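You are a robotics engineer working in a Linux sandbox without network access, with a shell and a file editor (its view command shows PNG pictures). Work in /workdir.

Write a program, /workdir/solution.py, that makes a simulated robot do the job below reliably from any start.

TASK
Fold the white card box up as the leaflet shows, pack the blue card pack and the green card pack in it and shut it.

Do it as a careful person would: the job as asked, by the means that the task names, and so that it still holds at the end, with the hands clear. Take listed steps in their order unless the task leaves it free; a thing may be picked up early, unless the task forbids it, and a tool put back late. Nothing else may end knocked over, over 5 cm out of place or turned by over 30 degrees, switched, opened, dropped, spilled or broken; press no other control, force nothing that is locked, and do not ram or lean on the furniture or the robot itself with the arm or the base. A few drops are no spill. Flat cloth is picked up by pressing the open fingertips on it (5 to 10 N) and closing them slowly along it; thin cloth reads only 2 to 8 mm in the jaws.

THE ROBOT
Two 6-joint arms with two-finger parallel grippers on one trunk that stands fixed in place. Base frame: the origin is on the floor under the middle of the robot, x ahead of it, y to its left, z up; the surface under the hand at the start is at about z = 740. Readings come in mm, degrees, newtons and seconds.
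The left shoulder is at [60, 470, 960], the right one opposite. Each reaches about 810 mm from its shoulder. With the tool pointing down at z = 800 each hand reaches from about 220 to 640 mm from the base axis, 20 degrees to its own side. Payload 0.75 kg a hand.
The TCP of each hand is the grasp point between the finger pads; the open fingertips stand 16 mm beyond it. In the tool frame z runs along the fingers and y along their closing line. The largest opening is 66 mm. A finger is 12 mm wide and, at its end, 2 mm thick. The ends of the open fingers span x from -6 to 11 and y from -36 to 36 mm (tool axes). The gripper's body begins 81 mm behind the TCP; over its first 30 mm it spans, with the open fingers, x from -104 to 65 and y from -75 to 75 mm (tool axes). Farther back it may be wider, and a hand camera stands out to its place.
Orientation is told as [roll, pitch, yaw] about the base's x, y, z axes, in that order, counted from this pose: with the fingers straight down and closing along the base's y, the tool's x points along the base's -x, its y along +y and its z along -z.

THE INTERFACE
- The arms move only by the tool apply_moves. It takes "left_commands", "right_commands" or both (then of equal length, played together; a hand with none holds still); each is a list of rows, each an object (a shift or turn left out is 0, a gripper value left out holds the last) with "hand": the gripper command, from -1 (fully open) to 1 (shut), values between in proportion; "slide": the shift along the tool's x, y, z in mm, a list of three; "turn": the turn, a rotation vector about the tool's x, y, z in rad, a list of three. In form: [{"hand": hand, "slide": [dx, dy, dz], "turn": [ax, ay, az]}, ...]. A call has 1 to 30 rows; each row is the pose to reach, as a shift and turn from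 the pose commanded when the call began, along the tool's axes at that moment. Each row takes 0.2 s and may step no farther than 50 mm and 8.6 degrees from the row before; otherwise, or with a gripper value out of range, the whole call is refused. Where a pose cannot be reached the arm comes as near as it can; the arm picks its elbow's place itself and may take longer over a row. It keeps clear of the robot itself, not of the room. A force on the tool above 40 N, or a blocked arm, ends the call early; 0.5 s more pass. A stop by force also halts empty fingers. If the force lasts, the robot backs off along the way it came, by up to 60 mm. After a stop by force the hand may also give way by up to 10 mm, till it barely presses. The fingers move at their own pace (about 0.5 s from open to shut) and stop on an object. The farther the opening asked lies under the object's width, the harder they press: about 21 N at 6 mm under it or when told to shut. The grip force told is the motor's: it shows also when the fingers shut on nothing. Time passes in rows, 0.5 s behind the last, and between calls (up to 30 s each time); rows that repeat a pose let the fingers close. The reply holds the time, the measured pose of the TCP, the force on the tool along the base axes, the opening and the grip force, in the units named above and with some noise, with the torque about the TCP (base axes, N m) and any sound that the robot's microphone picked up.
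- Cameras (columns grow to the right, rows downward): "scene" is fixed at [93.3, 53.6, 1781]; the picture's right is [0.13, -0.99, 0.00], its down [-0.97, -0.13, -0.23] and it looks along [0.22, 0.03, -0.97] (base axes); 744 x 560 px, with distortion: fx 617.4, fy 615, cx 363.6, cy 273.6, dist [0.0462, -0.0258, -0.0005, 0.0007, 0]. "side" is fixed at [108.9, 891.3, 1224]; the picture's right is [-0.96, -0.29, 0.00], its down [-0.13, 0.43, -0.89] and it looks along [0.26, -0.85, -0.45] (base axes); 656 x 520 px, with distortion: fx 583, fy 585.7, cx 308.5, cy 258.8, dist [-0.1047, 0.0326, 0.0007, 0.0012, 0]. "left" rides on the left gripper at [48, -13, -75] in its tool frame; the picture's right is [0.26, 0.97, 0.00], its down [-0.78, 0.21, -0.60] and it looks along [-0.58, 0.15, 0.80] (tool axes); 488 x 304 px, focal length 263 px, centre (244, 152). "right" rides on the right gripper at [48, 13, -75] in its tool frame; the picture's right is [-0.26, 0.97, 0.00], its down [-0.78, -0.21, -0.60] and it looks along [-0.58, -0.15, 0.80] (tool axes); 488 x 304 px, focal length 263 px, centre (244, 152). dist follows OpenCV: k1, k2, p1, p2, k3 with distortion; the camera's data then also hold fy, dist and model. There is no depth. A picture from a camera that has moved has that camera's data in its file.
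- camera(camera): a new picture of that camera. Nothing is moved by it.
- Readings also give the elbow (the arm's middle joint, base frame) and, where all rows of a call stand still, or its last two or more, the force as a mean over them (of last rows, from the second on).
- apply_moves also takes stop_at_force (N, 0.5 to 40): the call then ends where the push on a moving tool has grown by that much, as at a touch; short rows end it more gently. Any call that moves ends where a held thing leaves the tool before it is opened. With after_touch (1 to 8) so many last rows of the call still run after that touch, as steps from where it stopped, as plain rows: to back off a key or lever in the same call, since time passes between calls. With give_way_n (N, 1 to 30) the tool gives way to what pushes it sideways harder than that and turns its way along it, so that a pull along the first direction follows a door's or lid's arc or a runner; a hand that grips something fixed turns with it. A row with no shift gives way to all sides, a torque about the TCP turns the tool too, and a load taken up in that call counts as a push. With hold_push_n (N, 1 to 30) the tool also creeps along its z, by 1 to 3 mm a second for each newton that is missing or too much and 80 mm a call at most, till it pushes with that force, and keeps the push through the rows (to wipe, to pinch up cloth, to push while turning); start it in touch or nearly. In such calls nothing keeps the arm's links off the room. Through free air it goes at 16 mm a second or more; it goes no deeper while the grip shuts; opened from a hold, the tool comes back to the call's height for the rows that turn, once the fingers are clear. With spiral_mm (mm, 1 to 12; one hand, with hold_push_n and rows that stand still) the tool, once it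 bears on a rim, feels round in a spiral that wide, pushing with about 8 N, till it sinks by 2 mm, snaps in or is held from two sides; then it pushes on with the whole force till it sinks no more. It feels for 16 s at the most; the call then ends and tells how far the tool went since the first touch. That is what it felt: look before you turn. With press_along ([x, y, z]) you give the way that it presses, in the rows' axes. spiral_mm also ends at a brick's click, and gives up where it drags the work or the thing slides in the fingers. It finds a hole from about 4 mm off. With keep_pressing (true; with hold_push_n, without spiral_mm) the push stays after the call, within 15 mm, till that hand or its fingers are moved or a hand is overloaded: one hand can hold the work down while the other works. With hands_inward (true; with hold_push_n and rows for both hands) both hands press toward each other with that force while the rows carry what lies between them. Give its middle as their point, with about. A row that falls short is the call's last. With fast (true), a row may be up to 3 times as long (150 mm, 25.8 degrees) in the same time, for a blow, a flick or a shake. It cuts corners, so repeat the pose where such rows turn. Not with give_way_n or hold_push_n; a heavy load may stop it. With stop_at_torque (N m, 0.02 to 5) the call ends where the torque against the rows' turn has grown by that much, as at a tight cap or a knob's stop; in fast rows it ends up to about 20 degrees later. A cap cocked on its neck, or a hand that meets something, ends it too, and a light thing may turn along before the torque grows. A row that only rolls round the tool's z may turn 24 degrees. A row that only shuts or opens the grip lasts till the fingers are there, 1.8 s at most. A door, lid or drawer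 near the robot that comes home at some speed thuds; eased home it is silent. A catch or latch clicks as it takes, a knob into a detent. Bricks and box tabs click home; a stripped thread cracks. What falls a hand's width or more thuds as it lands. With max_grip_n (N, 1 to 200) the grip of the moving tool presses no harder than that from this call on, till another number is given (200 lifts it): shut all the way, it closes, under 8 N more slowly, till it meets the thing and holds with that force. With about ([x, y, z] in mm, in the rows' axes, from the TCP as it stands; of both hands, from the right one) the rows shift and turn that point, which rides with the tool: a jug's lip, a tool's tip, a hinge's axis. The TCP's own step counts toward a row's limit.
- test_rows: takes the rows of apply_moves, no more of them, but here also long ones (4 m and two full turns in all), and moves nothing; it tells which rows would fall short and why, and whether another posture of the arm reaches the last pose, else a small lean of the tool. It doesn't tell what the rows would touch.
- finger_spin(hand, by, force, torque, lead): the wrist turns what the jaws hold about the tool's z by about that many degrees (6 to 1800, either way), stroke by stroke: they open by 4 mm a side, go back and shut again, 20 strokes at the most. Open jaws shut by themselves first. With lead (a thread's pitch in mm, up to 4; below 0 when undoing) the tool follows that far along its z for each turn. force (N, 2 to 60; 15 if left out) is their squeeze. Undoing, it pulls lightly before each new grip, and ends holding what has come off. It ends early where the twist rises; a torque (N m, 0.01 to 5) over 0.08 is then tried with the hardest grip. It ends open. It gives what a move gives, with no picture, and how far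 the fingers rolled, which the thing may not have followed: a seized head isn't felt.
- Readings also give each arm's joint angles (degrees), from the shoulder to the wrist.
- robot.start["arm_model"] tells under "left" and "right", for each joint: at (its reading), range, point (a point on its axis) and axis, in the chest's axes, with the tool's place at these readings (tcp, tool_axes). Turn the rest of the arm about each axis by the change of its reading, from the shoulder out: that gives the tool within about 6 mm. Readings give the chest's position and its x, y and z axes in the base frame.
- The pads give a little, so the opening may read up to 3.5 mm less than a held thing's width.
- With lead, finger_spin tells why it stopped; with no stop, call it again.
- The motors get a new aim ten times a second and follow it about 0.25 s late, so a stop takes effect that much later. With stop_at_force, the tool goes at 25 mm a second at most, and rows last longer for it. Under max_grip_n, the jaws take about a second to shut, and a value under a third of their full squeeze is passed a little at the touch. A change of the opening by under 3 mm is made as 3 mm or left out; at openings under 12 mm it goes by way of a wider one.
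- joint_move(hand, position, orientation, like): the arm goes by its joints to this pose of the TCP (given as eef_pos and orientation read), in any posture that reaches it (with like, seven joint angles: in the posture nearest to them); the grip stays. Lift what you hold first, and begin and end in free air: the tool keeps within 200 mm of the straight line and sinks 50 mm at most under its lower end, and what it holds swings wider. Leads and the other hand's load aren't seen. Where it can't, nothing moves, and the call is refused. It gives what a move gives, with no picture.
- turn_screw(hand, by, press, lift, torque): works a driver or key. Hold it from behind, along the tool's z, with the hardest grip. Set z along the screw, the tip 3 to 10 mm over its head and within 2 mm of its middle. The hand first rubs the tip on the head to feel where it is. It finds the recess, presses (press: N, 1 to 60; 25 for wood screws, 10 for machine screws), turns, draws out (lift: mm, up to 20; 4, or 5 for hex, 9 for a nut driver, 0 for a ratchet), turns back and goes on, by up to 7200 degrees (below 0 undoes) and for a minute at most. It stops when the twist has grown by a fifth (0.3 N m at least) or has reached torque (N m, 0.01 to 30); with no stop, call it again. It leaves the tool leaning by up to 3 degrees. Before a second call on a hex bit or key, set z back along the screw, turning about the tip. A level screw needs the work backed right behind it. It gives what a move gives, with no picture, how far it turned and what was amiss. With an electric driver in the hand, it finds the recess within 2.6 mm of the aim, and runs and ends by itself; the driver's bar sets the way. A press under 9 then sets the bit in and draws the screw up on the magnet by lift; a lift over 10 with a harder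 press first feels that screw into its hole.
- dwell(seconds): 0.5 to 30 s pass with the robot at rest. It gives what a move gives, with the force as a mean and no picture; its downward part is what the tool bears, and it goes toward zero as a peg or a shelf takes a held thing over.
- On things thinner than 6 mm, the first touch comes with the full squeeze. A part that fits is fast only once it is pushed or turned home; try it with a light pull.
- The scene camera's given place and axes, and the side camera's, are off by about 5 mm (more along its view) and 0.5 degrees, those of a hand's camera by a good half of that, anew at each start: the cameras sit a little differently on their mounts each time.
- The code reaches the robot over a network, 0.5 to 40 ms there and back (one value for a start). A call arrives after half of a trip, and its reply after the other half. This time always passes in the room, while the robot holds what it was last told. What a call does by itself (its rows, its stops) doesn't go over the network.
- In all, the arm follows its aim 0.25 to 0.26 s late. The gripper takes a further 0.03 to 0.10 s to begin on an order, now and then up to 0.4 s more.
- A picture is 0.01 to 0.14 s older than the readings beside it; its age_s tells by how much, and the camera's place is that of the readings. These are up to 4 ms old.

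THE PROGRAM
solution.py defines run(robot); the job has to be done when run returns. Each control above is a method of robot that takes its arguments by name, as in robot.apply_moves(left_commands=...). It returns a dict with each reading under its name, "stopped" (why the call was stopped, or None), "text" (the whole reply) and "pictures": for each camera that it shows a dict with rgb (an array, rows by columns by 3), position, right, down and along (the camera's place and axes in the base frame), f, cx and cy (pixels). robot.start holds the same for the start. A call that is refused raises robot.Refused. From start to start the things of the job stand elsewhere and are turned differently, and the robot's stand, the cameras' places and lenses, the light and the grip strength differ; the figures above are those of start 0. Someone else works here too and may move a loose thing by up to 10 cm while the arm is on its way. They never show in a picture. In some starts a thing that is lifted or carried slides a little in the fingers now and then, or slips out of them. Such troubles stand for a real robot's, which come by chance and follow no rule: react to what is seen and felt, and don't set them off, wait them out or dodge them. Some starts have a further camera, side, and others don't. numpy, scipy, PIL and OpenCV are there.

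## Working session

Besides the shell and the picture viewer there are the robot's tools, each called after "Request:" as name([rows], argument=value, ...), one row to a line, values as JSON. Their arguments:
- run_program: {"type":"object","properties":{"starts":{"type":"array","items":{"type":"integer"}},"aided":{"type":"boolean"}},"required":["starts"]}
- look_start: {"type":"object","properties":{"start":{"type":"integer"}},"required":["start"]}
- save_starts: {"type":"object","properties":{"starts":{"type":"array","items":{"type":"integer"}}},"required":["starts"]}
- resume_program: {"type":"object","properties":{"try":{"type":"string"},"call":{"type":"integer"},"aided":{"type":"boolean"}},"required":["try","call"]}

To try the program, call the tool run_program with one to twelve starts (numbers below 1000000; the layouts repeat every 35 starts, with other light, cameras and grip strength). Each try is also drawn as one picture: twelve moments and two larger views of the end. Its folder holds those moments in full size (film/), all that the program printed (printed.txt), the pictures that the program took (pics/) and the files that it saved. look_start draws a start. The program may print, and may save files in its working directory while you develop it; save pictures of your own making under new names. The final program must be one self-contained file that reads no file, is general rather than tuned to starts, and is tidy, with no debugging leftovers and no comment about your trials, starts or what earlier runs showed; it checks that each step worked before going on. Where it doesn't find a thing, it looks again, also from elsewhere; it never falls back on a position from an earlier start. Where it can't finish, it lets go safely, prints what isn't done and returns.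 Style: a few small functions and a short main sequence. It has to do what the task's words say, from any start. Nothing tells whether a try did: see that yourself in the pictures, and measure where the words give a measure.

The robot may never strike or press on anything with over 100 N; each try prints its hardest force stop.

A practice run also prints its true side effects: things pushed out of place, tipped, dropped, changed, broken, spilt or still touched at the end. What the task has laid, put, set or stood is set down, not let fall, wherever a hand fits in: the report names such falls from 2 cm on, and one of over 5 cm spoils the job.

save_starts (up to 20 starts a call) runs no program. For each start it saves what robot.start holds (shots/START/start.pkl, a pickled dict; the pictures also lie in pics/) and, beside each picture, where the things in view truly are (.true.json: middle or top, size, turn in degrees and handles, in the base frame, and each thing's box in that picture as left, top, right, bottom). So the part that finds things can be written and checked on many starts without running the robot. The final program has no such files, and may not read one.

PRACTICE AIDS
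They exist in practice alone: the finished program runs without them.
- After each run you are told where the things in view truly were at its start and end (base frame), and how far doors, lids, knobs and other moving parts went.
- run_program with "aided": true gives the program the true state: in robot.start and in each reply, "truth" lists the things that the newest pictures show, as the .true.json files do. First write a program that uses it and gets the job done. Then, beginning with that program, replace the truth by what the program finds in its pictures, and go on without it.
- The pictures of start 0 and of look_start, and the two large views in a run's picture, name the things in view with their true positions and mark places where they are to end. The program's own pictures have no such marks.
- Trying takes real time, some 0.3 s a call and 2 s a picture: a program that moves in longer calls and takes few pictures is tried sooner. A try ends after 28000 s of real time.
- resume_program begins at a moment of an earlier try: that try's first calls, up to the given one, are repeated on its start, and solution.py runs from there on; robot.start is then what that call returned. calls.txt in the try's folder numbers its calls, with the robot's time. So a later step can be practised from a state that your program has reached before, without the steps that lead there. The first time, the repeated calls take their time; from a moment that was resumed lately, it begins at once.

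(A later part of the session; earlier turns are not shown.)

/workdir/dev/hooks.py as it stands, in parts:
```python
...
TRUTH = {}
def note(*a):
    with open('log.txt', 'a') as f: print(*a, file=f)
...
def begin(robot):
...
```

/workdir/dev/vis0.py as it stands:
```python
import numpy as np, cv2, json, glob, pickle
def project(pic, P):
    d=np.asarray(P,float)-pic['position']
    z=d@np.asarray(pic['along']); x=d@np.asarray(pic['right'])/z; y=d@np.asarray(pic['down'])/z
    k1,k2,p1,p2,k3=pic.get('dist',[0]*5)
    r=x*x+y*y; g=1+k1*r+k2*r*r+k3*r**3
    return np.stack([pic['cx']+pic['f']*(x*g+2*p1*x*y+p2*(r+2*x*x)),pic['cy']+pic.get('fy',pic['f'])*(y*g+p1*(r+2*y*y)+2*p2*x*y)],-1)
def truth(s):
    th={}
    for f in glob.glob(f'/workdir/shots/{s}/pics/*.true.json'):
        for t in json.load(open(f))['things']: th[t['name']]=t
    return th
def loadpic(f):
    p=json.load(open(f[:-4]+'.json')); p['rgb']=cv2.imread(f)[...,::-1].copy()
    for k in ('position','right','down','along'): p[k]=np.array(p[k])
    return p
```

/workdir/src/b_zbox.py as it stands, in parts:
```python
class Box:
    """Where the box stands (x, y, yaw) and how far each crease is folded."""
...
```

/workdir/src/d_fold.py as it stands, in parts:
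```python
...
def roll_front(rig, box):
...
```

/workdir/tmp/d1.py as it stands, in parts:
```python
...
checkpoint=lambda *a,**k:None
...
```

```bash
cd /workdir && cat src/b_vision.py src/b_zbox.py src/c_setup.py
```

```text
# ---------------------------------------------------------------- the box
# Box frame: origin under the middle of the floor, y toward the lid, x toward the far side, z up.

CARD = 2.7


def mirrored(half):
    return half + [(-x, y) for x, y in reversed(half)]


def box_panels():
    """name: (parent, a point on the crease, the crease's axis, outline as it lies flat)"""
    panels = {
        "floor": (None, (0, 0), (0, 0), mirrored([(86.4, -74.1), (86.4, 74.1)])),
        "front": ("floor", (0, -74.1), (-1, 0), mirrored([(87.7, -132.1), (87.7, -74.1)])),
        "rim": ("front", (0, -132.1), (-1, 0), mirrored([(83.4, -138.9), (83.4, -132.1)])),
        "inner": ("rim", (0, -138.9), (-1, 0), mirrored(
            [(29.5, -194.3), (33, -197.3), (62.5, -197.3), (66, -194.3), (81, -194.3), (83.4, -138.9)])),
        "back": ("floor", (0, 74.1), (1, 0), mirrored([(86.4, 74.1), (86.4, 132.1)])),
        "lid": ("back", (0, 132.1), (1, 0), mirrored([(82, 132.1), (82, 270.1)])),
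        "flap": ("lid", (0, 270.1), (1, 0), mirrored([(76.5, 270.1), (65, 319.3)])),
    }
    wall = np.array([(86.4, -70.6), (144.4, -70.6), (144.4, 70.6), (86.4, 70.6)])
    ear = np.array([(89.5, 70.6), (142.3, 70.6), (142.3, 110), (131.5, 130), (89.5, 130)])
    wing = np.array([(82, 139), (91, 140.5), (100, 146), (110, 156.5), (121.5, 173.5), (131, 192.5),
                     (131, 243), (82, 262.5)])
    for name, side in (("far", 1), ("near", -1)):
        panels[name + " side"] = ("floor", (86.4 * side, 0), (0, -side), (wall * (side, 1))[::side])
        panels[name + " wing"] = ("lid", (82 * side, 0), (0, -side), (wing * (side, 1))[::side])
        for word, end in (("back", 1), ("front", -1)):
            panels[f"{name} {word} ear"] = (name + " side", (0, 70.6 * end), (end, 0), (ear * (side, end))[::side * end])
    return panels


PANELS = box_panels()


def inside(outline, points):
    """Which of the 2-D points lie within the outline."""
    a = np.asarray(outline, float)
    b = np.roll(a, -1, axis=0)
    x, y = points[..., 0, None], points[..., 1, None]
    crossing = a[:, 0] + (y - a[:, 1]) * (b[:, 0] - a[:, 0]) / (b[:, 1] - a[:, 1] + 1e-9)
    return (((a[:, 1] > y) != (b[:, 1] > y)) & (x < crossing)).sum(-1) % 2 == 1


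def on_blank(points):
    return np.any([inside(panel[3], points) for panel in PANELS.values()], axis=0)


def cut_edges(outline):
    """Points along a panel's cut edges, and the outward direction at each."""
    points, outward = [], []
    for a, b in zip(np.array(outline), np.roll(outline, -1, axis=0)):
        length = np.linalg.norm(b - a)
        along = (b - a) / length
        for distance in np.arange(4, length - 3, 4):
            points.append(a + distance * along)
            outward.append((along[1], -along[0]))
    points, outward = np.pad(points, ((0, 0), (0, 1))), np.pad(outward, ((0, 0), (0, 1)))
    cut = ~on_blank(points + 0.5 * outward)
    return points[cut], outward[cut]


def flat_marks():
    """What shows of the flat blank: its rim, and the slits and slots as dark lines."""
    points, outward = map(np.concatenate, zip(*[cut_edges(panel[3]) for panel in PANELS.values()]))
    rim = ~on_blank(points + 5 * outward)
    lines = [(side * x, -67, 0, 0, 1, 0) for side in (1, -1) for x in range(32, 64, 3)]
    lines += [(side * x, end * y, 0, 1, 0, 0) for side in (1, -1) for x, end in ((88.6, -1), (88, 1))
              for y in range(77, 128, 3)]
    marks = np.r_[np.c_[points, outward][rim], lines]
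    return marks[:, :3] + (0, 0, CARD), marks[:, 3:], np.arange(len(marks)) >= rim.sum()


def finger_marks():
    """Points on the open fingertips' outline as a hand camera sees it, and the outline's direction there."""
    lines = [((-3.3, 33, 0), (3.4, 33, 0), 1, np.linspace(0.15, 0.85, 5)),
             ((4.9, 34.2, 0), (10.3, 45.2, -26), 1, np.linspace(0.15, 1, 12)),
             ((-4.8, 33, 0), (-13.7, 35.3, -26), -1, np.linspace(0.15, 1, 12))]
    points = np.array([a + share * np.subtract(b, a) for a, b, _, shares in lines for share in shares])
    along = np.array([np.subtract(b, a) * sign / 10 for a, b, sign, shares in lines for _ in shares])
    return np.r_[points, points * (1, -1, 1)], np.r_[along, along * (-1, 1, -1)]


# ---------------------------------------------------------------- pictures

class View:
    """A picture with the true place of its camera."""

    def __init__(self, picture, name, arm, mount):
        self.name, self.arm = name, arm
        self.rgb = cv2.GaussianBlur(np.asarray(picture["rgb"], np.float32), (0, 0), 0.8)
        self.focal = np.array([picture["f"], picture.get("fy", picture["f"])])
        self.centre = np.array([picture["cx"], picture["cy"]]) - 0.5
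        self.distortion = picture.get("dist", np.zeros(5))
        self.given = pose(picture["position"], np.transpose([picture[key] for key in ("right", "down", "along")]))
        if arm:
            self.joints, self.given = arm.joints, np.linalg.inv(arm.told) @ self.given
        self.place(mount, arm.zero if arm else None)

    def place(self, mount, zero):
        self.carrier = self.arm.forward(self.joints + zero)[0] if self.arm else np.eye(4)
        self.frame = self.carrier @ self.given @ pose(mount[:3], turned(mount[3:]))

    def project(self, points):
        local = (points - self.frame[:3, 3]) @ self.frame[:3, :3]
        x, y = np.moveaxis(np.clip(local[..., :2] / np.maximum(local[..., 2:], 1e-3), -3, 3), -1, 0)
        k1, k2, p1, p2, k3 = self.distortion
        r = np.minimum(x * x + y * y, 1.2)
        gain = 1 + r * (k1 + r * (k2 + r * k3))
        return self.centre + self.focal * np.stack([x * gain + 2 * p1 * x * y + p2 * (r + 2 * x * x),
                                                    y * gain + 2 * p2 * x * y + p1 * (r + 2 * y * y)], -1)

    def across(self, points, along):
        """Where points on an edge show, and the unit direction across that edge in the picture."""
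        pixels = self.project(points)
        normals = (self.project(points + along) - pixels)[:, ::-1] * (1, -1)
        return pixels, normals / (np.linalg.norm(normals, axis=1, keepdims=True) + 1e-9)

    def from_above(self, image, xs, ys, z):
        """The image laid on a level grid: rows go with xs, columns with ys."""
        grid = np.stack(np.meshgrid(xs, ys, [z], indexing="ij"), -1)[:, :, 0]
        return cv2.remap(image, self.project(grid).astype(np.float32), None, cv2.INTER_LINEAR)

    def robot_mask(self):
        red = self.rgb[..., 0]
        dark = np.uint8((red < 0.4 * np.percentile(red, 95)) & (red < 1.6 * self.rgb[..., 2] + 15))
        return cv2.dilate(cv2.morphologyEx(dark, cv2.MORPH_OPEN, np.ones((9, 9))), np.ones((7, 7)))

    def card_or_table(self):
        """+1 where the picture shows white card, -1 where it shows the wooden table, 0 elsewhere."""
        red, green, blue = np.moveaxis(self.rgb + 4, -1, 0)
        tint = np.log(red / blue)
        lit = red > 0.3 * np.percentile(red, 95)
        card = np.median(tint[blue >= np.percentile(blue, 95)])
        white = (np.abs(tint - card) < 0.3) & (blue > 0.45 * np.percentile(blue, 97))
        return np.float32(white) - np.float32(lit & (tint > card + 0.35) & (red > green))


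def sample(image, pixels, outside=np.nan):
    return map_coordinates(image, [pixels[..., 1], pixels[..., 0]], np.float32, order=1, cval=outside)


def find_blank(views):
    """The flat blank's rough place (x, y, yaw), by matching its shape on the table."""
    xs, ys, span = np.arange(-240, 1000, 4.0), np.arange(-640, 860, 4.0), np.arange(-360, 361, 4.0)
    seen = np.mean([view.from_above(view.card_or_table(), xs, ys, TABLE_Z + CARD) for view in views], axis=0)
    shape = np.float32(on_blank(np.stack(np.meshgrid(span, span, indexing="ij"), -1)))
    shape = 2 * shape - cv2.dilate(shape, np.ones((11, 11))) - 0.8 * cv2.erode(shape, np.ones((11, 11)))
    best = (0.0, None)
    for yaw in range(-180, 180, 2):
        template = cv2.warpAffine(shape, cv2.getRotationMatrix2D((90, 90), yaw, 1), shape.shape)
        _, score, _, (column, row) = cv2.minMaxLoc(cv2.matchTemplate(seen, template, cv2.TM_CCORR))
        if score > best[0]:
            best = (score, np.array([xs[row + 90], ys[column + 90], yaw], float))
    return best[1] if best[0] > 0.2 * np.abs(shape).sum() else None


def match_blank(view, place, reach):
    """Pair marks of the flat blank with the edges near them: (box points, pixels, normals)."""
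    points, outward, is_line = FLAT_MARKS
    frame = on_table(*place)
    world, outward = apply(frame, points), outward @ frame[:3, :3].T
    pixels, normals = view.across(world, np.cross(outward, (0, 0, 1)))
    shifts = np.arange(-reach, reach + 0.1, 0.25)
    wide = 1.5 + 2.5 * np.abs(np.sum((view.project(world + outward) - pixels) * normals, 1, keepdims=True))
    blue = view.rgb[..., 2] / np.percentile(view.rgb[..., 2], 95)

    def level(offset, image=blue):
        return sample(image, pixels[:, None] + normals[:, None] * (shifts + offset)[..., None])

    line = np.minimum(level(-wide), level(wide)) - (level(-wide / 3) + level(0 * wide) + level(wide / 3)) / 3
    score = np.where(is_line[:, None], line, level(-np.ones((1, 1))) - level(np.ones((1, 1))))
    score = np.nan_to_num(score) * (level(0 * wide, view.robot_mask()) == 0)
    found = score.max(1) > 0.12
    return points[found], (pixels + normals * shifts[score.argmax(1), None])[found], normals[found]


def match_fingers(view, reach):
    """Pair the open fingertips' outline with the edges near it: (tool points, pixels, normals)."""
    points, along = finger_marks()
    pixels, normals = view.across(apply(view.carrier, points), along @ view.carrier[:3, :3].T)
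    shifts = np.arange(-reach, reach, 0.1)
    spots = pixels[:, None] + normals[:, None] * shifts[:, None]
    red = np.sqrt(view.rgb[..., 0] + 10)
    score = np.nan_to_num(sample(red, spots + normals[:, None]) - sample(red, spots - normals[:, None]))
    score *= sample(red, spots - 3 * normals[:, None]) < 0.65 * red.max()
    found = score.max(1) > 1
    return points[found], (pixels + normals * shifts[score.argmax(1), None])[found], normals[found]


def misfit(view, frame, match):
    points, pixels, normals = match
    return np.sum((view.project(apply(frame, points)) - pixels) * normals, axis=1)


def fit_blank(views, place):
    """Refine the flat blank's place with the cameras taken as they are."""
    for reach in (10, 5, 3):
        matches = [match_blank(view, place, reach) for view in views]
        place = least_squares(
            lambda x: np.concatenate([misfit(v, on_table(*x), m) for v, m in zip(views, matches)] + [(x - place) / 50]),
            place, loss="cauchy", f_scale=reach / 4).x
    return place


def fit_rig(rig, views, place):
    """Fit joint zeros, camera mounts and the blank's place to views of the flat blank.

    Gives that place and the share of the marks that agree in the worst hand view.
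    """
    names = list(rig.mounts)
    spread = np.array([[0.03, 0.02, 0.02, 0.05, 0.05, 0.05]] * 2 + [
        [6, 6, 10, 0.01, 0.01, 0.01] if name in rig.fixed_cameras else [3, 3, 3, 0.005, 0.005, 0.005] for name in names])

    def install(x):
        values = x[3:].reshape(-1, 6) * spread
        rig.left.zero, rig.right.zero = values[:2]
        rig.mounts = dict(zip(names, values[2:]))
        for view in views:
            view.place(rig.mounts[view.name], view.arm and view.arm.zero)
        return place + x[:3]

    def errors(x):
        frame = on_table(*install(x))
        parts = [misfit(view, frame, match) for view, match in zip(views, blank)]
        parts += [misfit(view, view.carrier, match) for view, match in fingers]
        parts = np.concatenate(parts)
        return np.r_[np.sign(parts) * np.sqrt(np.log1p((parts * 6 / reach) ** 2)), x[:3] / 10, 2 * x[3:]]

    x = np.zeros(3 + spread.size)
    for reach in (45, 35, 25, 18, 12, 7, 4, 3):
        now = install(x)
        blank = [match_blank(view, now, reach if view.arm else min(reach, 10)) for view in views]
        fingers = [(view, match_fingers(view, min(reach, 22))) for view in views if view.arm]
        x = least_squares(errors, x, max_nfev=8).x
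    frame = on_table(*install(x))
    agree = [np.sum(np.abs(misfit(v, frame, m)) < 1.5) / (len(m[0]) + 10) for v, m in zip(views, blank) if v.arm]
    for arm in rig.arms:
        arm.goal_joints = arm.goal_joints + arm.zero
        arm.goal = arm.forward(arm.goal_joints)[0]
    return install(x), min(agree)


FLAT_MARKS = flat_marks()


class Box:
    """Where the box stands (x, y, yaw) and how far each crease is folded."""

    def __init__(self, place):
        self.place, self.angles = np.array(place, float), dict.fromkeys(PANELS, 0.0)

    @property
    def frame(self):
        return on_table(*self.place)

    def panel_frames(self):
        """For each panel, the frame that takes its flat outline to where it is."""
        frames = {None: self.frame}
        for name, (parent, point, axis, _) in PANELS.items():
            point, turn = np.r_[point, CARD / 2], turned(np.r_[axis, 0] * np.radians(self.angles[name]))
            frames[name] = frames[parent] @ pose(point - turn @ point, turn)
        return frames


# ---------------------------------------------------------------- getting ready

def shifted(goal, x=0.0, y=0.0, z=0.0):
    return pose((x, y, z)) @ goal


def lowered(goal, z):
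    """The goal at that height at which the fingertips' lowest corner is z above the table."""
    return shifted(goal, z=TABLE_Z + z + 4.9 * abs(goal[2, 0]) - goal[2, 3])


def park(rig, *arms):
    goals = {rig.left: tool(330, 520, 960, -20), rig.right: tool(330, -470, 960, 20)}
    rig.move({arm: goals[arm] for arm in arms or rig.arms}, 200)


def calibrate(rig, place):
    """Look at the flat blank from many postures and fit the arms and cameras to what is seen."""
    postures = [(0, 150, 110, 60, 20, 20), (20, 100, 90, 80, 5, -60), (0, 130, 130, 85, -15, 0),
                (10, 110, 80, 70, 25, 80), (-10, 190, 70, 90, 35, 0), (0, 60, 120, 60, 10, 130)]
    views = [rig.look(name) for name in rig.fixed_cameras]
    for arm, side in ((rig.left, -1), (rig.right, 1)):
        for x, y, z, heading, tilt, spin in postures:
            goal = tool(340 + x, place[1] / 2 - side * y, TABLE_Z + z, side * heading, tilt, side * spin)
            rig.move({arm: goal}, 200, widths={arm: OPEN}, rest=3)
            views.append(rig.look(arm.name))
        park(rig, arm)
    place, agreement = fit_rig(rig, views, place)
    note("calibrated", place, agreement, np.degrees(rig.left.zero), np.degrees(rig.right.zero))
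    return place
```

```bash
cd /workdir && cat src/d_fold.py && cat dev/hooks.py && cat dev/x4.py && cat dev/build.sh
```

```text
# ---------------------------------------------------------------- folding

WORK_Y = -10.0
CLOSE = (318, WORK_Y, 0)
AWAY = (352, WORK_Y, 25)
HOME = (358, WORK_Y, 0)


def facing(arm):
    """The heading, in the box's frame, from this arm's end of the box toward the other."""
    return -90 if arm.name == "left" else 90


def aim(arm, frame, x, y, z, tilt):
    """A fingertip pose in the box's frame, tilted toward the arm's end by at least this much and enough to reach."""
    while np.linalg.norm(apply(frame @ tool(x, y, z, facing(arm), tilt), WRIST) - arm.points[1]) > REACH and tilt < 42:
        tilt += 2
    return frame @ tool(x, y, z, facing(arm), tilt)


def press_down(rig, goals, force, opening=OPEN):
    """Set the fingertips on the card and bear down on it."""
    goals = {arm: lowered(goal, CARD) for arm, goal in goals.items()}
    travel(rig, {arm: shifted(goal, z=12) for arm, goal in goals.items()}, widths={arm: opening for arm in goals})
    rig.move({arm: [goal, goal] for arm, goal in goals.items()}, 30,
             pushes={arm: [(0, 0, -2), (0, 0, -force)] for arm in goals})


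def hold(rig, box, arm, x, y, tilt=30, opening=OPEN):
    press_down(rig, {arm: aim(arm, box.frame, x, y, 0, tilt)}, 18, opening)


def lift_off(rig, *arms, height=85):
    """Take the hands up from the work, and each back toward its own side."""
    paths = {}
    for arm in arms:
        up, y = lowered(arm.goal, height), arm.goal[1, 3]
        paths[arm] = [arm.goal, up, shifted(up, y=(max(y, WORK_Y + 130) if arm is rig.left else min(y, WORK_Y - 150)) - y)]
    rig.move(paths, 120, pushes={arm: (0, 0, 0) for arm in arms})


def travel(rig, goals, height=85, widths=None):
    """Go to the goals over the top of the box."""
    def above(goal):
        return shifted(goal, z=max(0, TABLE_Z + height - goal[2, 3]))
    rig.move({arm: [above(arm.goal), above(goal), goal] for arm, goal in goals.items()}, widths=widths)


def slide_box(rig, box, place, ends=(105, -150)):
    """Slide the box to a place on the table, with both hands bearing on it."""
    for _ in range(3):
        if (np.abs(box.place - place) < (6, 15, 3)).all():
            return
        spots = {arm: min((-25, 0, 25), key=lambda x: abs(apply(box.frame, (x, y, 0))[0] - 360)) for arm, y in zip(rig.arms, ends)}
        press_down(rig, {arm: aim(arm, box.frame, spots[arm], y, 0, 12) for arm, y in zip(rig.arms, ends)}, 14)
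        carries = [on_table(*stop) @ np.linalg.inv(box.frame) for stop in np.linspace(box.place, place, 6)]
        ways = {arm: (carries[-1] @ arm.goal - arm.goal)[:2, 3] for arm in rig.arms}
        rig.move({arm: [carry @ arm.goal for carry in carries] for arm in rig.arms}, 50, rest=2,
                 pushes={arm: (*(6.5 * way / (np.linalg.norm(way) + 2)), -14) for arm, way in ways.items()})
        show(rig, 'slid', *rig.arms)
        lift_off(rig, *rig.arms)
        observe(rig, box)


class Crease:
    """A crease that lies on the table, with the hand that works on the panel beyond it."""

    def __init__(self, box, arm, x, y, outward, width, heading, tilt, lean):
        self.arm, self.width, self.lean = arm, width, lean
        self.frame = box.frame @ pose((x, y, CARD / 2), rotation("z", outward))
        self.posture = tool(0, 0, 0, heading - outward, tilt)

    def hand(self, radius, angle, lean=None, opening=OPEN):
        """The pose that puts the lowest corner of the outer fingertip on this place round the crease."""
        spot = rotation("y", -angle) @ (radius, 0, 0)
        goal = self.frame @ pose(spot, rotation("y", self.lean if lean is None else lean)) @ self.posture
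        return shifted(goal @ pose((0, -np.sign(self.posture[0, 1]) * opening / 2, 0)), z=4.9 * abs(goal[2, 0]))

    def force(self, angle, inward, onward):
        """A push toward the crease and onward round it."""
        return self.frame[:3, :3] @ rotation("y", -angle) @ (-inward, 0, onward)


def pry_up(rig, crease, holder, thrust, top=75, gentle=False):
    """Raise a flat panel: thrust a fingertip against its edge, and carry the edge up by friction."""
    arm, weight = crease.arm, holder.push
    beside = lowered(crease.hand(crease.width + 7, 0), 0)
    travel(rig, {arm: shifted(beside, z=10)}, widths={arm: OPEN})
    rig.settle(arm, within=2)
    rig.move({arm: [beside, lowered(crease.hand(crease.width, 0), 0)]}, 25, pushes={arm: [(0, 0, -2), crease.force(0, 3, -2)]})
    show(rig, 'beside', arm, holder, frame=crease.frame)
    for angles in ([0], [7, 14, 21], np.linspace(30, top, 5)):
        forces = np.array([crease.force(a, thrust * (1 - a / 250) * (min(1, 0.4 + a / 20) if gentle else 1), np.interp(a, (0, 7, 21, 60), (-2, 2, 5, 3))) for a in angles])
        rig.move({arm: [shifted(crease.hand(crease.width, a), z=-1) for a in angles]}, 15, rest=2,
                 pushes={arm: forces, holder: weight - forces * (0.8, 0.8, 0)})
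        show(rig, 'pry %d' % angles[-1], arm, frame=crease.frame)
    rig.robot.dwell(seconds=3)
    rig.move({arm: [arm.goal, shifted(arm.goal, z=25)]}, 60, pushes={arm: (0, 0, 0), holder: weight})
    show(rig, 'pried')


def fold_over(rig, crease, holder, top):
    """Push a raised panel over to this angle, and keep it there while the crease sets."""
    arm, weight, radius = crease.arm, holder.push, crease.width - 14
    travel(rig, {arm: crease.hand(crease.width + 3, 10)}, widths={arm: OPEN})
    for angles in ([35, 55, 75], [95, 115], [135, top]):
        forces = np.array([crease.force(a, 0, a / 27) for a in angles])
        rig.move({arm: [crease.hand(radius - 8 * (a < 90), a) for a in angles]}, 30, rest=2,
                 pushes={arm: forces, holder: weight - forces * (0.8, 0.8, 0)})
        show(rig, 'fold %d' % angles[-1], arm, frame=crease.frame)
    rig.robot.dwell(seconds=10)
    show(rig, 'held', arm, frame=crease.frame)
    rig.move({arm: [crease.hand(radius, a) for a in (top, 125, 100, 70)]}, 50, pushes={arm: (0, 0, 0), holder: weight})
    lift_off(rig, arm)
    show(rig, 'folded')


def raise_side(rig, box, side):
    left, right = rig.arms
    def crease(y):
        return Crease(box, right, 86.4 * side, y, 90 - 90 * side, 58, 90, 28, 7)
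    hold(rig, box, left, -30 * side, -30, opening=40)
    pry_up(rig, crease(-60), left, 14)
    lift_off(rig, left)
    hold(rig, box, left, -30 * side, 55, opening=40)
    fold_over(rig, crease(-45), left, 141)
    lift_off(rig, left)
    observe(rig, box)


def fold_ear(rig, box, side, end, top=155):
    """Sweep an ear round with a fingertip low down, where it does not bend the side wall."""
    arm = rig.left if end > 0 else rig.right
    flip = np.array([side, end, 1])

    def hand(angle, opening):
        spot = flip * ((86.4, 70.6, 13) + rotation("z", angle) @ (2 + 4 * np.sin(np.radians(angle)), 46, 0))
        lean = rotation("y", -side * np.interp(angle, (85, 145), (0, 24)))
        return box.frame @ pose(spot, lean) @ tool(0, 0, 0, facing(arm), 26, finger=side * end * opening / 2)

    def sweep(*angles, effort=1 / 28):
        openings = np.interp(angles, (0, 30, 85, 110), (50, 30, 30, 0))
        pushes = [box.frame[:3, :3] @ (flip * (rotation("z", angle) @ (-effort * angle, 0, 0))) for angle in angles]
        rig.move({arm: list(map(hand, angles, openings))}, 45, widths={arm: openings}, pushes={arm: pushes})
        show(rig, 'ear %d' % angles[-1], arm, frame=box.frame)

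    travel(rig, {arm: hand(-35, 50)}, widths={arm: 50})
    sweep(0, 30, 60, 85)
    sweep(110, 135, top)
    sweep(130, 110, effort=1 / 70)
    rig.robot.dwell(seconds=7)
    show(rig, 'held', arm, frame=box.frame)
    rig.move({arm: hand(70, 0)}, pushes={arm: (0, 0, 0)})
    lift_off(rig, arm)
    show(rig, 'ear free')


def roll_front(rig, box):
    left, right = rig.arms

    def hand(y, z, lean, opening=0):
        """The pose with the leading fingertip at this place from the front crease."""
        return box.frame @ pose((0, y - 74.1, z), rotation("x", lean)) @ tool(0, 0, 0, 0, finger=opening / 2)

    def carried(front, inner):
        spot = rotation("x", -front) @ (0, -61, 0) + rotation("x", -inner) @ (0, -30, 0)
        return hand(spot[1], spot[2] + CARD / 2, 90 - inner)

    hold(rig, box, left, 0, 50, 38, 0)
    crease = Crease(box, right, 0, -135.5, -90, 58.8, 0, 0, 20)
    pry_up(rig, crease, left, 10, gentle=True)
    travel(rig, {right: crease.hand(64, 8, 30)})
    rig.move({right: [crease.hand(45, 30, 30), crease.hand(30, 60, 30)]}, 30, rest=2)
    show(rig, 'under', right, frame=box.frame, cams=['side'])
    rig.move({right: carried(0, 60)}, 40, widths={right: 0}, rest=3)
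    show(rig, 'gripped', right, frame=box.frame)
    rig.move({right: [carried(a, 60 + a / 3) for a in range(15, 91, 15)]}, 30, rest=2)
    show(rig, 'up', right, frame=box.frame, cams=['side'])
    rig.robot.dwell(seconds=8)
    rig.move({right: carried(65, 75)}, 40)
    rig.move({right: [right.goal, right.goal @ pose((0, 0, -55))]}, 60, widths={right: 50})
    show(rig, 'let go', cams=['side'])
    checkpoint(rig, 'front up', place=box.place)
    tuck_front(rig, box)


def tuck_front(rig, box):
    left, right = rig.arms

    def hand(y, z, lean, opening=0):
        """The pose with the leading fingertip at this place from the front crease."""
        return box.frame @ pose((0, y - 74.1, z), rotation("x", lean)) @ tool(0, 0, 0, 0, finger=opening / 2)

    rig.move({right: [hand(-105, 135, 25, 10), hand(-100, 75, 25, 10)]}, widths={right: 10})
    for way in ([(-40, 80, 22, 10), (-2, 84, 18, 10)], [(25, 82, 12, 30)], [(38, 62, 10, 46)], [(34, 38, 8, 40)], [(21, 25, 4, 25)], [(9, 21, 0, 10)], [(3.5, 21, 0, 0)]):
        rig.move({right: [hand(*stop) for stop in way]}, 30, widths={right: [stop[3] for stop in way]}, rest=2)
        show(rig, 'roll', right, frame=box.frame, cams=['side'] if way[0][0] in (38, 9) else [])
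    rig.robot.dwell(seconds=8)
    rig.move({}, widths={right: 40}, rest=3)
    show(rig, 'open')
    lift_off(rig, right)
    lift_off(rig, left)
    observe(rig, box)


# ================================================================ development hooks
import pickle, glob, os, json
np.set_printoptions(suppress=True, precision=1, linewidth=220)
SH = {'white card box': 'box', 'wall top': 'rim', 'front wall': 'F', 'inner wall': 'in', 'right front ear': 'eFF', 'left front ear': 'eNF', 'right back ear': 'eFB', 'left back ear': 'eNB',
      'lid': 'lid', 'right side': 'SF', 'left side': 'SN', 'back wall': 'B', 'right lid wing': 'wF', 'left lid wing': 'wN', 'lid flap': 'flap'}
ORDER = 'SF SN eFF eNF eFB eNB F rim in B lid wF wN flap'.split()
TRUTH = {}
def note(*a):
    with open('log.txt', 'a') as f: print(*a, file=f)
def boxpts(x0, x1, y0, y1, z0, z1, d=8):
    g = np.stack(np.meshgrid(*[np.linspace(a, b, int((b - a) / d) + 2) for a, b in ((x0, x1), (y0, y1), (z0, z1))]), -1).reshape(-1, 3)
    return g[((g == [x0, y0, z0]) | (g == [x1, y1, z1])).any(1)]
BODY = np.concatenate([boxpts(-33, 35, -75, 75, -108, -76), boxpts(-108, -58, -22, 22, -143, -95), boxpts(-58, 22, -16, 16, -135, -108), boxpts(-30, 30, -38, 38, -200, -130)]) - TIP
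def hand_points(arm, width):
    s = 13 if arm.name == 'right' else -13
    P = [BODY, boxpts(42, 66, s - 11, s + 13, -95, -69) - TIP]
    for z in np.arange(0, 93, 4.0):
        x0, x1 = np.interp(z, [0, 66, 75, 92], [-4.8, -28, -20, -20]), np.interp(z, [0, 26, 55, 64, 75, 92], [4.9, 10.3, 19, 28, 20, 20])
        y0, y1 = 0.09 * min(z, 70), np.interp(z, [0, 26, 50, 70], [1.5, 12.2, 21, 25])
        for sg in (1, -1): P.append([(x, sg * (width / 2 + y), -z) for x in np.linspace(x0, x1, 5) for y in (y0, (y0 + y1) / 2, y1)])
    return np.concatenate(P)
def clearance(rig, poses=None, widths=None):
    from scipy.spatial import cKDTree
    P = [apply(poses[i] if poses else a.pose, hand_points(a, widths[i] if widths else a.width)) for i, a in enumerate(rig.arms)]
    out = {'hands': cKDTree(P[0]).query(P[1])[0].min()}
    for p, n in zip(P, 'LR'):
        out[n + 'plate'] = np.hypot(np.maximum(p[:, 0] - 176, 0), np.maximum(np.abs(p[:, 2] - 808) - 26, 0)).min()
        out[n + 'leaf'] = np.maximum((495 - p[:, 0]) * 0.81 + (p[:, 2] - 740) * 0.59, -115 - p[:, 1]).min()
        out[n + 'table'] = p[:len(BODY) + 60, 2].min() - 740
    return out
class Spy:
    def __init__(s, robot): s.r = robot; s.start = robot.start; s.Refused = robot.Refused; s.t = robot.start.get('t', 0); s.n = 0; s.seen = {}; s.take(robot.start)
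    def take(s, r):
        if 't' in r: s.t = r['t']; s.seen = {}; s.last = {k: v for k, v in r.items() if k not in ('pictures', 'truth')}
        for t in r.get('truth', []):
            k = SH.get(t['name'].replace('white card box ', ''), t['name']); TRUTH[k] = s.seen[k] = t
    def __getattr__(s, name):
        def call(**kw):
            r = getattr(s.r, name)(**kw); s.n += 1; s.take(r)
            if name != 'camera':
                extra = [l for l in r['text'].split('\n') if not l.startswith(('t:', 'left_', 'right_', 'chest', 'stops so')) and 'joints allow' not in l]
                if extra: note('   !! call', s.n, str(extra)[:330])
            return r
        return call
def angles(rig):
    s = rig.robot.seen; o = ''
    if 'box' in s: o = 'box%s %.0f t%.0f ' % (np.array(s['box']['centre']).astype(int), s['box']['yaw'], s['box'].get('tilt', 0))
    return o + ' '.join('%s=%.0f' % (k, s[k]['now']) for k in ORDER if k in s and abs(s[k]['now']) > 0.9)
def show(rig, tag, *arms, cams=(), frame=None):
    for c in cams:
        if c in rig.mounts: rig.look(c)
    F = np.linalg.inv(frame) if frame is not None else pose((0, 0, -740))
    o = '%d %s' % (rig.robot.n, tag)
    for a in arms:
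        o += ' %s%s e%s F%s w%.0f' % (a.name[0].upper(), (F @ a.pose)[:3, 3], F[:3, :3] @ (a.pose - a.goal)[:3, 3], a.force.round().astype(int), a.width)
    note(o, '|', angles(rig))
_send = Rig.send
def send(rig, *a):
    ok = _send(rig, *a)
    c = {k: int(v) for k, v in clearance(rig).items() if v < 8}
    if c: note('   near', rig.robot.n, c)
    with open('trace.pkl', 'ab') as f:
        pickle.dump(dict(n=rig.robot.n, t=rig.robot.t, truth=dict(rig.robot.seen), moved=[x.name for x in a[0]], **{x.name: {k: getattr(x, k) for k in 'joints zero goal_joints drag trim push force width goal pose command'.split()} for x in rig.arms}), f)
    return ok
Rig.send = send
_look = Rig.look
def look(rig, name):
    v = _look(rig, name); v.n = rig.robot.n
    with open('views.pkl', 'ab') as f:
        pickle.dump(dict(n=v.n, name=name, frame=v.frame, carrier=v.carrier, truth=dict(rig.robot.seen), arms=[(a.joints + a.zero, a.width) for a in rig.arms]), f)
    return v
Rig.look = look
def checkpoint(rig, tag, **extra):
    r = rig.robot.dwell(seconds=0.5)
    d = dict(arms=[dict(a.__dict__) for a in rig.arms], mounts=rig.mounts, fixed=rig.fixed_cameras, extra=extra, n=rig.robot.n, truth=TRUTH, more={k: v for k, v in rig.__dict__.items() if k not in ('robot', 'arms', 'left', 'right')})
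    pickle.dump(d, open('cp_%.1f_%.1f_%.1f.pkl' % (r['t'], r['left_eef_pos'][0], r['right_eef_pos'][0]), 'wb'))
    note('CHECKPOINT', tag, 'call', rig.robot.n, 't', r['t'])
def begin(robot):
    spy = Spy(robot); r = robot.start
    if r['t'] == 0: return Rig(spy), None
    key = lambda f: np.abs(np.array(os.path.basename(f)[3:-4].split('_'), float) - (r['t'], r['left_eef_pos'][0], r['right_eef_pos'][0])).sum()
    f = min(sorted(glob.glob('/workdir/runs/*/cp_*.pkl'), reverse=True), key=key); d = pickle.load(open(f, 'rb')); note('resumed', f, key(f))
    rig = Rig.__new__(Rig); rig.__dict__.update(d['more']); rig.robot = spy; spy.n = d['n']
    for k, v in d['truth'].items(): TRUTH.setdefault(k, v)
    rig.left, rig.right = rig.arms = Arm.__new__(Arm), Arm.__new__(Arm)
    for a, s in zip(rig.arms, d['arms']): a.opening = OPEN; a.__dict__.update(s); a.read(r)
    return rig, d['extra']
def true_place(rig):
    b = TRUTH['box']; ys = [b['yaw']]
    if 'B' in rig.robot.seen: ys.append(np.degrees(np.arctan2(TRUTH['B']['axis'][1], TRUTH['B']['axis'][0])))
    return np.array([b['centre'][0], b['centre'][1], np.mean(ys)]) + getattr(rig, 'offset', 0)
LONG = dict(SF='far side', SN='near side', eFF='far front ear', eNF='near front ear', eFB='far back ear', eNB='near back ear', F='front', rim='rim', B='back', lid='lid', wF='far wing', wN='near wing', flap='flap'); LONG['in'] = 'inner'
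def true_observe(rig, box, *a, **k):
    show(rig, 'observe', cams=['scene', 'side'])
    box.place = true_place(rig)
    box.angles.update({LONG[k]: t['now'] for k, t in TRUTH.items() if k in LONG})
observe = true_observe
def run(robot):
    rig, st = begin(robot); L, R = rig.arms
    rig.offset = np.array([4, 1.9, 0]); box = Box(st['place']); observe(rig, box)
    hold(rig, box, R, 0, -55, 38)
    for s in (1, -1): fold_ear(rig, box, s, 1)
    lift_off(rig, R); observe(rig, box)
    hold(rig, box, L, 0, 50, 38, 0)
    for s in (1, -1): fold_ear(rig, box, s, -1)
    lift_off(rig, L); observe(rig, box)
    checkpoint(rig, 'ears', place=box.place)
#!/bin/bash
# dev/build.sh experiment.py
cd /workdir; cat src/[a-y]_*.py dev/hooks.py $1 > solution.py; python3 -m py_compile solution.py
```

```bash
cd /workdir && cat dev/dry.py tmp/d1.py dev/env.py dev/mont.py; ls runs; ls runs/018_start10 runs/018_start10/pics runs/018_start10/film; cat shots/0/pics/000_scene.true.json | head -c 6000
```

```text
# exec this; then call the steps with rig, box.  Prints worst reach/clearance between show() calls
exec(open('/workdir/dev/env.py').read())
rig=mkrig(10); L,R=rig.arms
rig.robot.n=0; rig.robot.dwell=lambda **k: None
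Q={'left':[], 'right':[]}; W={}
_cf=Arm.command_for
def cf(a,goal,push):
    prev=a.goal_joints; c=_cf(a,goal,push); f=a.forward(a.goal_joints)[0]
    Q[a.name].append((goal,np.linalg.norm((f-goal)[:3,3]),np.degrees(np.abs(a.goal_joints-prev).max()),np.degrees(np.minimum(a.goal_joints-a.limits[0],a.limits[1]-a.goal_joints).min()),
      np.linalg.norm(apply(c,(-3,0,-216))-a.points[1]), abs(np.degrees(a.goal_joints[4])))); return c
Arm.command_for=cf
NOW={a.name:(a.goal,66) for a in rig.arms}
def low(k,v): W[k]=min(W.get(k,1e9),v)
def dsend(rig,steps,options):
    n=len(next(iter(steps.values()))); W['rows']=W.get('rows',0)+n+2.5
    for i in range(n):
        for a,rows in steps.items():
            sp=pose(TIP)@np.linalg.inv(a.command)@rows[i][0]@pose(-TIP); low('step',50-np.linalg.norm(sp[:3,3])+7); low('turn',8.6-np.degrees(np.linalg.norm(turn_of(sp)))+11.5); a.command=rows[i][0]
            if Q[a.name]:
                g,e,dj,lim,reach,wr=Q[a.name].pop(0); NOW[a.name]=(g,rows[i][1]); N=a.name[0].upper()
                low(N+'ik',12.5-e); low(N+'jump',32-dj); low(N+'limit',lim); low(N+'reach',606-reach); low(N+'wrist',wr)
        for k,v in clearance(rig,[NOW[a.name][0] for a in rig.arms],[NOW[a.name][1] for a in rig.arms]).items(): low(k,v)
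    for a,rows in steps.items(): a.opening=a.width=rows[-1][1]; a.joints=a.goal_joints
    return True
Rig.send=dsend
def show(rig,tag,*a,**k):
    print(tag,'%.0fs'%(W.pop('rows',0)/5),{k:int(v) for k,v in W.items() if v<12}); W.clear()
def observe(rig,box,*a,**k): show(rig,'observe')
exec(open('/workdir/dev/dry.py').read())
checkpoint=lambda *a,**k:None
park(rig); show(rig,'park')
def sl(a,b):
    global observe
    box=Box(a); o=observe
    def observe(rig,box): box.place=np.array(b,float)
    slide_box(rig,box,b); observe=o
    return box
box=sl((329,67,-7),CLOSE); raise_side(rig,box,1)
box=sl(CLOSE,AWAY); raise_side(rig,box,-1)
box=sl(AWAY,HOME)
hold(rig,box,R,0,-55,38)
for s in (1,-1): fold_ear(rig,box,s,1)
lift_off(rig,R)
hold(rig,box,L,0,50,38,0)
for s in (1,-1): fold_ear(rig,box,s,-1)
lift_off(rig,L)
roll_front(rig,box)
import sys,pickle,time,glob,os; sys.path.insert(0,'/workdir/dev')
from vis0 import truth, loadpic
from kin import load
for _f in sorted(glob.glob('/workdir/src/[a-y]_*.py'))+['/workdir/dev/hooks.py']: exec(compile(open(_f).read(),_f,'exec'))
note=print
class FakeR: pass
def mkrig(s=10):
    r=FakeR(); r.start=pickle.load(open(f'/workdir/shots/{s%35}/start.pkl','rb')); return Rig(r)
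def lastrun(k=1): return sorted(glob.glob('/workdir/runs/*'))[-k]
import sys, cv2, numpy as np
def mont(files, out, cols=3, scale=1.0, crop=None):
    ims=[]
    for f in files:
        im=cv2.imread(f)
        if im is None: continue
        if crop: im=im[crop[1]:crop[3],crop[0]:crop[2]]
        im=cv2.resize(im,None,fx=scale,fy=scale,interpolation=cv2.INTER_AREA if scale<1 else cv2.INTER_CUBIC)
        cv2.putText(im,'/'.join(f.split('/')[-3:]).replace('/pics',''),(3,14),0,0.45,(0,255,255),1)
        ims.append(im)
    h=max(i.shape[0] for i in ims); w=max(i.shape[1] for i in ims)
    rows=(len(ims)+cols-1)//cols
    M=np.zeros((rows*h,cols*w,3),np.uint8)
    for k,i in enumerate(ims):
        M[(k//cols)*h:(k//cols)*h+i.shape[0],(k%cols)*w:(k%cols)*w+i.shape[1]]=i
    cv2.imwrite(out,M)
if __name__=='__main__':
    mont(sys.argv[4:],sys.argv[1],int(sys.argv[2]),float(sys.argv[3]))
003_start0
004_start10
005_start10
006_start14
006_start32
006_start33
007_start10
008_start10
009_start10
010_start10
011_start10
012_start10
013_start10
014_start10
015_start10
016_start10
017_start10
018_start10
runs/018_start10:
calls.txt
cp_355.0_361.2_318.4.pkl
film
film.png
log.txt
pics
printed.txt
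solution.py
trace.pkl
views.pkl

runs/018_start10/film:
00_255s.png
01_256s.png
02_270s.png
03_270s.png
04_287s.png
05_305s.png
06_305s.png
07_326s.png
08_347s.png
09_347s.png
10_354s.png
11_355s.png

runs/018_start10/pics:
146_scene.json
146_scene.png
147_side.json
147_side.png
168_scene.json
168_scene.png
169_side.json
169_side.png
189_scene.json
189_scene.png
190_side.json
190_side.png
{"time_s": 0.0, "things": [{"name": "white card box", "centre": [316.0, 9.0, 741.0], "size": [173.0, 148.0, 3.0], "yaw": -10.0, "tilt": 0, "foot_top_z": [740.0, 743.0], "box": [353, 229, 464, 348]}, {"name": "blue card pack", "centre": [341.0, -277.0, 748.0], "size": [85.0, 55.0, 17.0], "yaw": 79.0, "tilt": 0, "foot_top_z": [740.0, 757.0], "box": [548, 269, 605, 315]}, {"name": "white card box inside", "top": [316.0, 11.0, 743.0], "size": [146.0, 111.0], "yaw": -10.0}, {"name": "green card pack", "centre": [415.0, 431.0, 748.0], "size": [85.0, 55.0, 17.0], "yaw": -54.0, "tilt": 0, "foot_top_z": [740.0, 757.0], "box": [156, 201, 208, 229]}, {"name": "white card box wall top", "centre": [293.0, -125.0, 741.0], "moves": "turns", "axis": [-0.99, 0.17, 0.0], "pivot": [294.0, -121.0, 741.0], "now": -0.0, "shut_open": [90.0, 0.0], "box": [471, 264, 499, 358]}, {"name": "white card box front wall", "centre": [298.0, -93.0, 741.0], "moves": "turns", "axis": [-0.99, 0.17, 0.0], "pivot": [303.0, -64.0, 741.0], "now": -0.0, "shut_open": [90.0, 0.0], "box": [437, 253, 497, 359]}, {"name": "white card box inner wall", "centre": [288.0, -156.0, 741.0], "handles": [[284.0, -176.0, 741.0]], "moves": "turns", "axis": [-0.99, 0.17, 0.0], "pivot": [292.0, -128.0, 741.0], "now": -0.0, "shut_open": [90.0, 0.0], "box": [475, 265, 531, 365]}, {"name": "white card box right front ear", "centre": [413.0, -109.0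, 741.0], "handles": [[405.0, -130.0, 741.0]], "moves": "turns", "axis": [-0.99, 0.17, 0.0], "pivot": [418.0, -80.0, 741.0], "now": -0.0, "shut_open": [90.0, 0.0], "box": [462, 231, 499, 261]}, {"name": "white card box lid", "centre": [349.0, 208.0, 741.0], "moves": "turns", "axis": [0.99, -0.17, 0.0], "pivot": [338.0, 139.0, 741.0], "now": -0.0, "shut_open": [90.0, 0.0], "box": [245, 202, 349, 311]}, {"name": "white card box right side", "centre": [430.0, -10.0, 741.0], "moves": "turns", "axis": [-0.17, -0.99, 0.0], "pivot": [401.0, -5.0, 741.0], "now": -0.0, "shut_open": [90.0, 0.0], "box": [383, 200, 468, 252]}, {"name": "white card box back wall", "centre": [333.0, 111.0, 741.0], "moves": "turns", "axis": [0.99, -0.17, 0.0], "pivot": [328.0, 82.0, 741.0], "now": -0.0, "shut_open": [90.0, 0.0], "box": [320, 221, 382, 323]}, {"name": "white card box left front ear", "centre": [185.0, -70.0, 741.0], "handles": [[192.0, -94.0, 741.0]], "moves": "turns", "axis": [-0.99, 0.17, 0.0], "pivot": [189.0, -41.0, 741.0], "now": -0.0, "shut_open": [90.0, 0.0], "box": [430, 349, 469, 371]}, {"name": "white card box right lid wing", "centre": [452.0, 194.0, 741.0], "handles": [[474.0, 204.0, 741.0]], "moves": "turns", "axis": [-0.17, -0.99, 0.0], "pivot": [430.0, 194.0, 741.0], "now": 0.0, "shut_open": [90.0, 0.0], "box": [279, 188, 346, 222]}, {"name": "white card box lid flap", "centre": [365.0, 300.0, 741.0], "handles": [[368.0, 317.0, 741.0]], "moves": "turns", "axis": [0.99, -0.17, 0.0], "pivot": [361.0, 276.0, 741.0], "now": 0.0, "shut_open": [90.0, 0.0], "box": [221, 202, 268, 285]}, {"name": "white card box left lid wing", "centre": [247.0, 228.0, 741.0], "handles": [[230.0, 246.0, 741.0]], "moves": "turns", "axis": [0.17, 0.99, 0.0], "pivot": [268.0, 221.0, 741.0], "now": 0.0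, "shut_open": [90.0, 0.0], "box": [249, 289, 318, 328]}, {"name": "white card box right back ear", "centre": [446.0, 89.0, 741.0], "handles": [[446.0, 112.0, 741.0]], "moves": "turns", "axis": [0.99, -0.17, 0.0], "pivot": [442.0, 59.0, 741.0], "now": 0.0, "shut_open": [90.0, 0.0], "box": [351, 195, 392, 229]}]}
```

View /workdir/start0/pics/000_side.png

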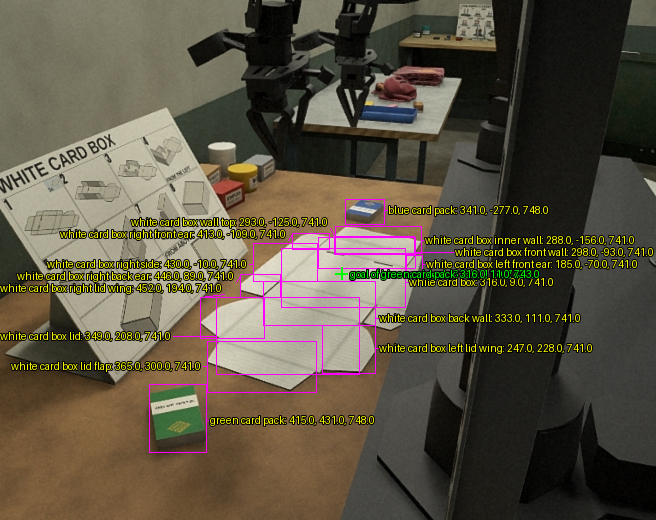

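```bash
cd /workdir && cat > dev/x5.py <<'E'
observe = true_observe
def run(robot):
    rig, st = begin(robot); L, R = rig.arms
    rig.offset = np.array([4, 1.9, 0]); box = Box(st['place']); observe(rig, box)
    note(TRUTH['blue card pack'], TRUTH['green card pack'])
    roll_front(rig, box)
    checkpoint(rig, 'front', place=box.place)
E
dev/build.sh dev/x5.py; python3 tmp/d1.py | tail -22
```

```text
ear 155 2s {'hands': 11}
ear 110 2s {}
held 0s {}
ear free 3s {}
beside 13s {}
pry 0 2s {}
pry 21 3s {}
pry 75 5s {}
pried 2s {}
under 5s {}
gripped 2s {}
up 5s {}
let go 4s {}
roll 6s {}
roll 2s {}
roll 2s {}
roll 2s {}
roll 2s {}
roll 1s {}
roll 1s {}
open 1s {}
observe 5s {}
```

Request:
resume_program(try="018_start10", call=155, aided=true)

```text
start 10: the program crashed; ended at 369 s after 10 calls; force stops 1, the hardest at 44 N; side effects: order box is still touched; picture: runs/019_start10/film.png
truly, at the start (base frame, mm): white card box middle [325.0, 65.0, 741.0], turned -7.0 degrees; blue card pack middle [506.0, -212.0, 748.0], turned 19.0 degrees; white card box inside top [325.0, 67.0, 743.0], turned -7.0 degrees; green card pack middle [441.0, 472.0, 748.0], turned 21.0 degrees; white card box right lid wing middle [454.0, 256.0, 741.0], turned to 0.0 degrees (shut 90.0, open 0.0); white card box lid flap middle [362.0, 358.0, 741.0], turned to 0.0 degrees (shut 90.0, open 0.0); white card box lid middle [350.0, 265.0, 741.0], turned to -0.0 degrees (shut 90.0, open 0.0); white card box right back ear middle [452.0, 151.0, 741.0], turned to 0.0 degrees (shut 90.0, open 0.0); white card box front wall middle [312.0, -37.0, 741.0], turned to -0.0 degrees (shut 90.0, open 0.0); white card box wall top middle [308.0, -69.0, 741.0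], turned to -0.0 degrees (shut 90.0, open 0.0); white card box inner wall middle [305.0, -101.0, 741.0], turned to -0.0 degrees (shut 90.0, open 0.0); white card box left front ear middle [198.0, -20.0, 741.0], turned to -0.0 degrees (shut 90.0, open 0.0); white card box back wall middle [338.0, 168.0, 741.0], turned to -0.0 degrees (shut 90.0, open 0.0); white card box left lid wing middle [248.0, 281.0, 741.0], turned to 0.0 degrees (shut 90.0, open 0.0); white card box left side middle [211.0, 80.0, 741.0], turned to -0.0 degrees (shut 90.0, open 0.0); white card box right front ear middle [427.0, -48.0, 741.0], turned to -0.0 degrees (shut 90.0, open 0.0)
truly, at the end (base frame, mm): white card box middle [362.0, 5.0, 741.0], turned 2.0 degrees; blue card pack middle [506.0, -212.0, 748.0], turned 19.0 degrees; white card box inside top [362.0, 7.0, 743.0], turned 2.0 degrees; green card pack middle [441.0, 472.0, 748.0], turned 21.0 degrees; white card box inner wall middle [369.0, -162.0, 742.0], turned to 0.1 degrees (shut 90.0, open 0.0); white card box wall top middle [368.0, -130.0, 742.0], turned to -0.1 degrees (shut 90.0, open 0.0); white card box back wall middle [358.0, 109.0, 742.0], turned to 0.0 degrees (shut 90.0, open 0.0); white card box left back ear middle [297.0, 74.0, 775.0], turned to 89.1 degrees (shut 90.0, open 0.0); white card box right back ear middle [424.0, 82.0, 777.0], turned to 82.6 degrees (shut 90.0, open 0.0); white card box front wall middle [366.0, -98.0, 742.0], turned to 0.0 degrees (shut 90.0, open 0.0); white card box left side middle [271.0, 2.0, 770.0], turned to 80.3 degrees (shut 90.0, open 0.0); white card box right side middle [456.0, 9.0, 770.0], turned to 75.9 degrees (shut 90.0, open 0.0); white card box right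 front ear middle [430.0, -67.0, 777.0], turned to 81.7 degrees (shut 90.0, open 0.0); white card box left front ear middle [303.0, -68.0, 775.0], turned to 89.2 degrees (shut 90.0, open 0.0); white card box lid middle [354.0, 207.0, 742.0], turned to -0.0 degrees (shut 90.0, open 0.0); white card box right lid wing middle [458.0, 214.0, 742.0], turned to 0.1 degrees (shut 90.0, open 0.0)
truly, parts that move: white card box right lid wing turns from 90 (shut) to 0 (open) degrees: 0 at the start, 0 to 0.1 on the way, 0.1 at the end; white card box lid flap turns from 90 (shut) to 0 (open) degrees: 0 at the start, 0 to 0 on the way, 0 at the end; white card box lid turns from 90 (shut) to 0 (open) degrees: -0 at the start, -0 to -0 on the way, -0 at the end; white card box right back ear turns from 90 (shut) to 0 (open) degrees: 0 at the start, -6.6 to 161.6 on the way, 82.6 at the end; white card box front wall turns from 90 (shut) to 0 (open) degrees: -0 at the start, -0 to -0 on the way, 0 at the end; white card box wall top turns from 90 (shut) to 0 (open) degrees: -0 at the start, -0.1 to -0 on the way, -0.1 at the end; white card box inner wall turns from 90 (shut) to 0 (open) degrees: -0 at the start, -0 to 0.1 on the way, 0.1 at the end; white card box left front ear turns from 90 (shut) to 0 (open) degrees: -0 at the start, -16.1 to 172 on the way, 89.2 at the end
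Traceback (most recent call last):
  File "solution.py", line 805, in run
    roll_front(rig, box)
    ~~~~~~~~~~^^^^^^^^^^
  File "solution.py", line 669, in roll_front
    pry_up(rig, crease, left, 10, gentle=True)
    ~~~~~~^^^^^^^^^^^^^^^^^^^^^^^^^^^^^^^^^^^^
  File "solution.py", line 588, in pry_up
    rig.move({arm: [beside, lowered(crease.hand(crease.width, 0), 0)]}, 25, pushes={arm: [(0, 0, -2), crease.force(0, 3, -2)]})
    ~~~~~~~~^^^^^^^^^^^^^^^^^^^^^^^^^^^^^^^^^^^^^^^^^^^^^^^^^^^^^^^^^^^^^^^^^^^^^^^^^^^^^^^^^^^^^^^^^^^^^^^^^^^^^^^^^^^^^^^^^^^
  File "solution.py", line 175, in move
    self.send({arm: rows[first:first + 30] for arm, rows in steps.items()}, options)
    ~~~~~~~~~^^^^^^^^^^^^^^^^^^^^^^^^^^^^^^^^^^^^^^^^^^^^^^^^^^^^^^^^^^^^^^^^^^^^^^^
  File "solution.py", line 762, in send
    ok = _send(rig, *a)
  File "solution.py", line 187, in send
    raise Failed(reply["stopped"])
<run_path>.Failed: stopped in row 5 (right hand): the force on the tool passed its limit at 44 N (the readings are from after the stop); the commanded pose is now the measured one
```

```bash
cd /workdir && cat $(ls -d runs/* | tail -1)/log.txt
```

```text
resumed /workdir/runs/018_start10/cp_355.0_361.2_318.4.pkl 0.10000000000002274
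157 observe | box[361   7 742] 2 t0 SF=76 SN=80 eFF=82 eNF=89 eFB=83 eNB=89
{'name': 'blue card pack', 'centre': [506.0, -212.0, 748.0], 'size': [85.0, 55.0, 17.0], 'yaw': 19.0, 'tilt': 0, 'foot_top_z': [740.0, 757.0]} {'name': 'green card pack', 'centre': [441.0, 472.0, 748.0], 'size': [85.0, 55.0, 17.0], 'yaw': 21.0, 'tilt': 0, 'foot_top_z': [740.0, 757.0]}
   !! call 165 ['stopped in row 5 (right hand): the force on the tool passed its limit at 44 N (the readings are from after the stop); the commanded pose is now the measured one']
```

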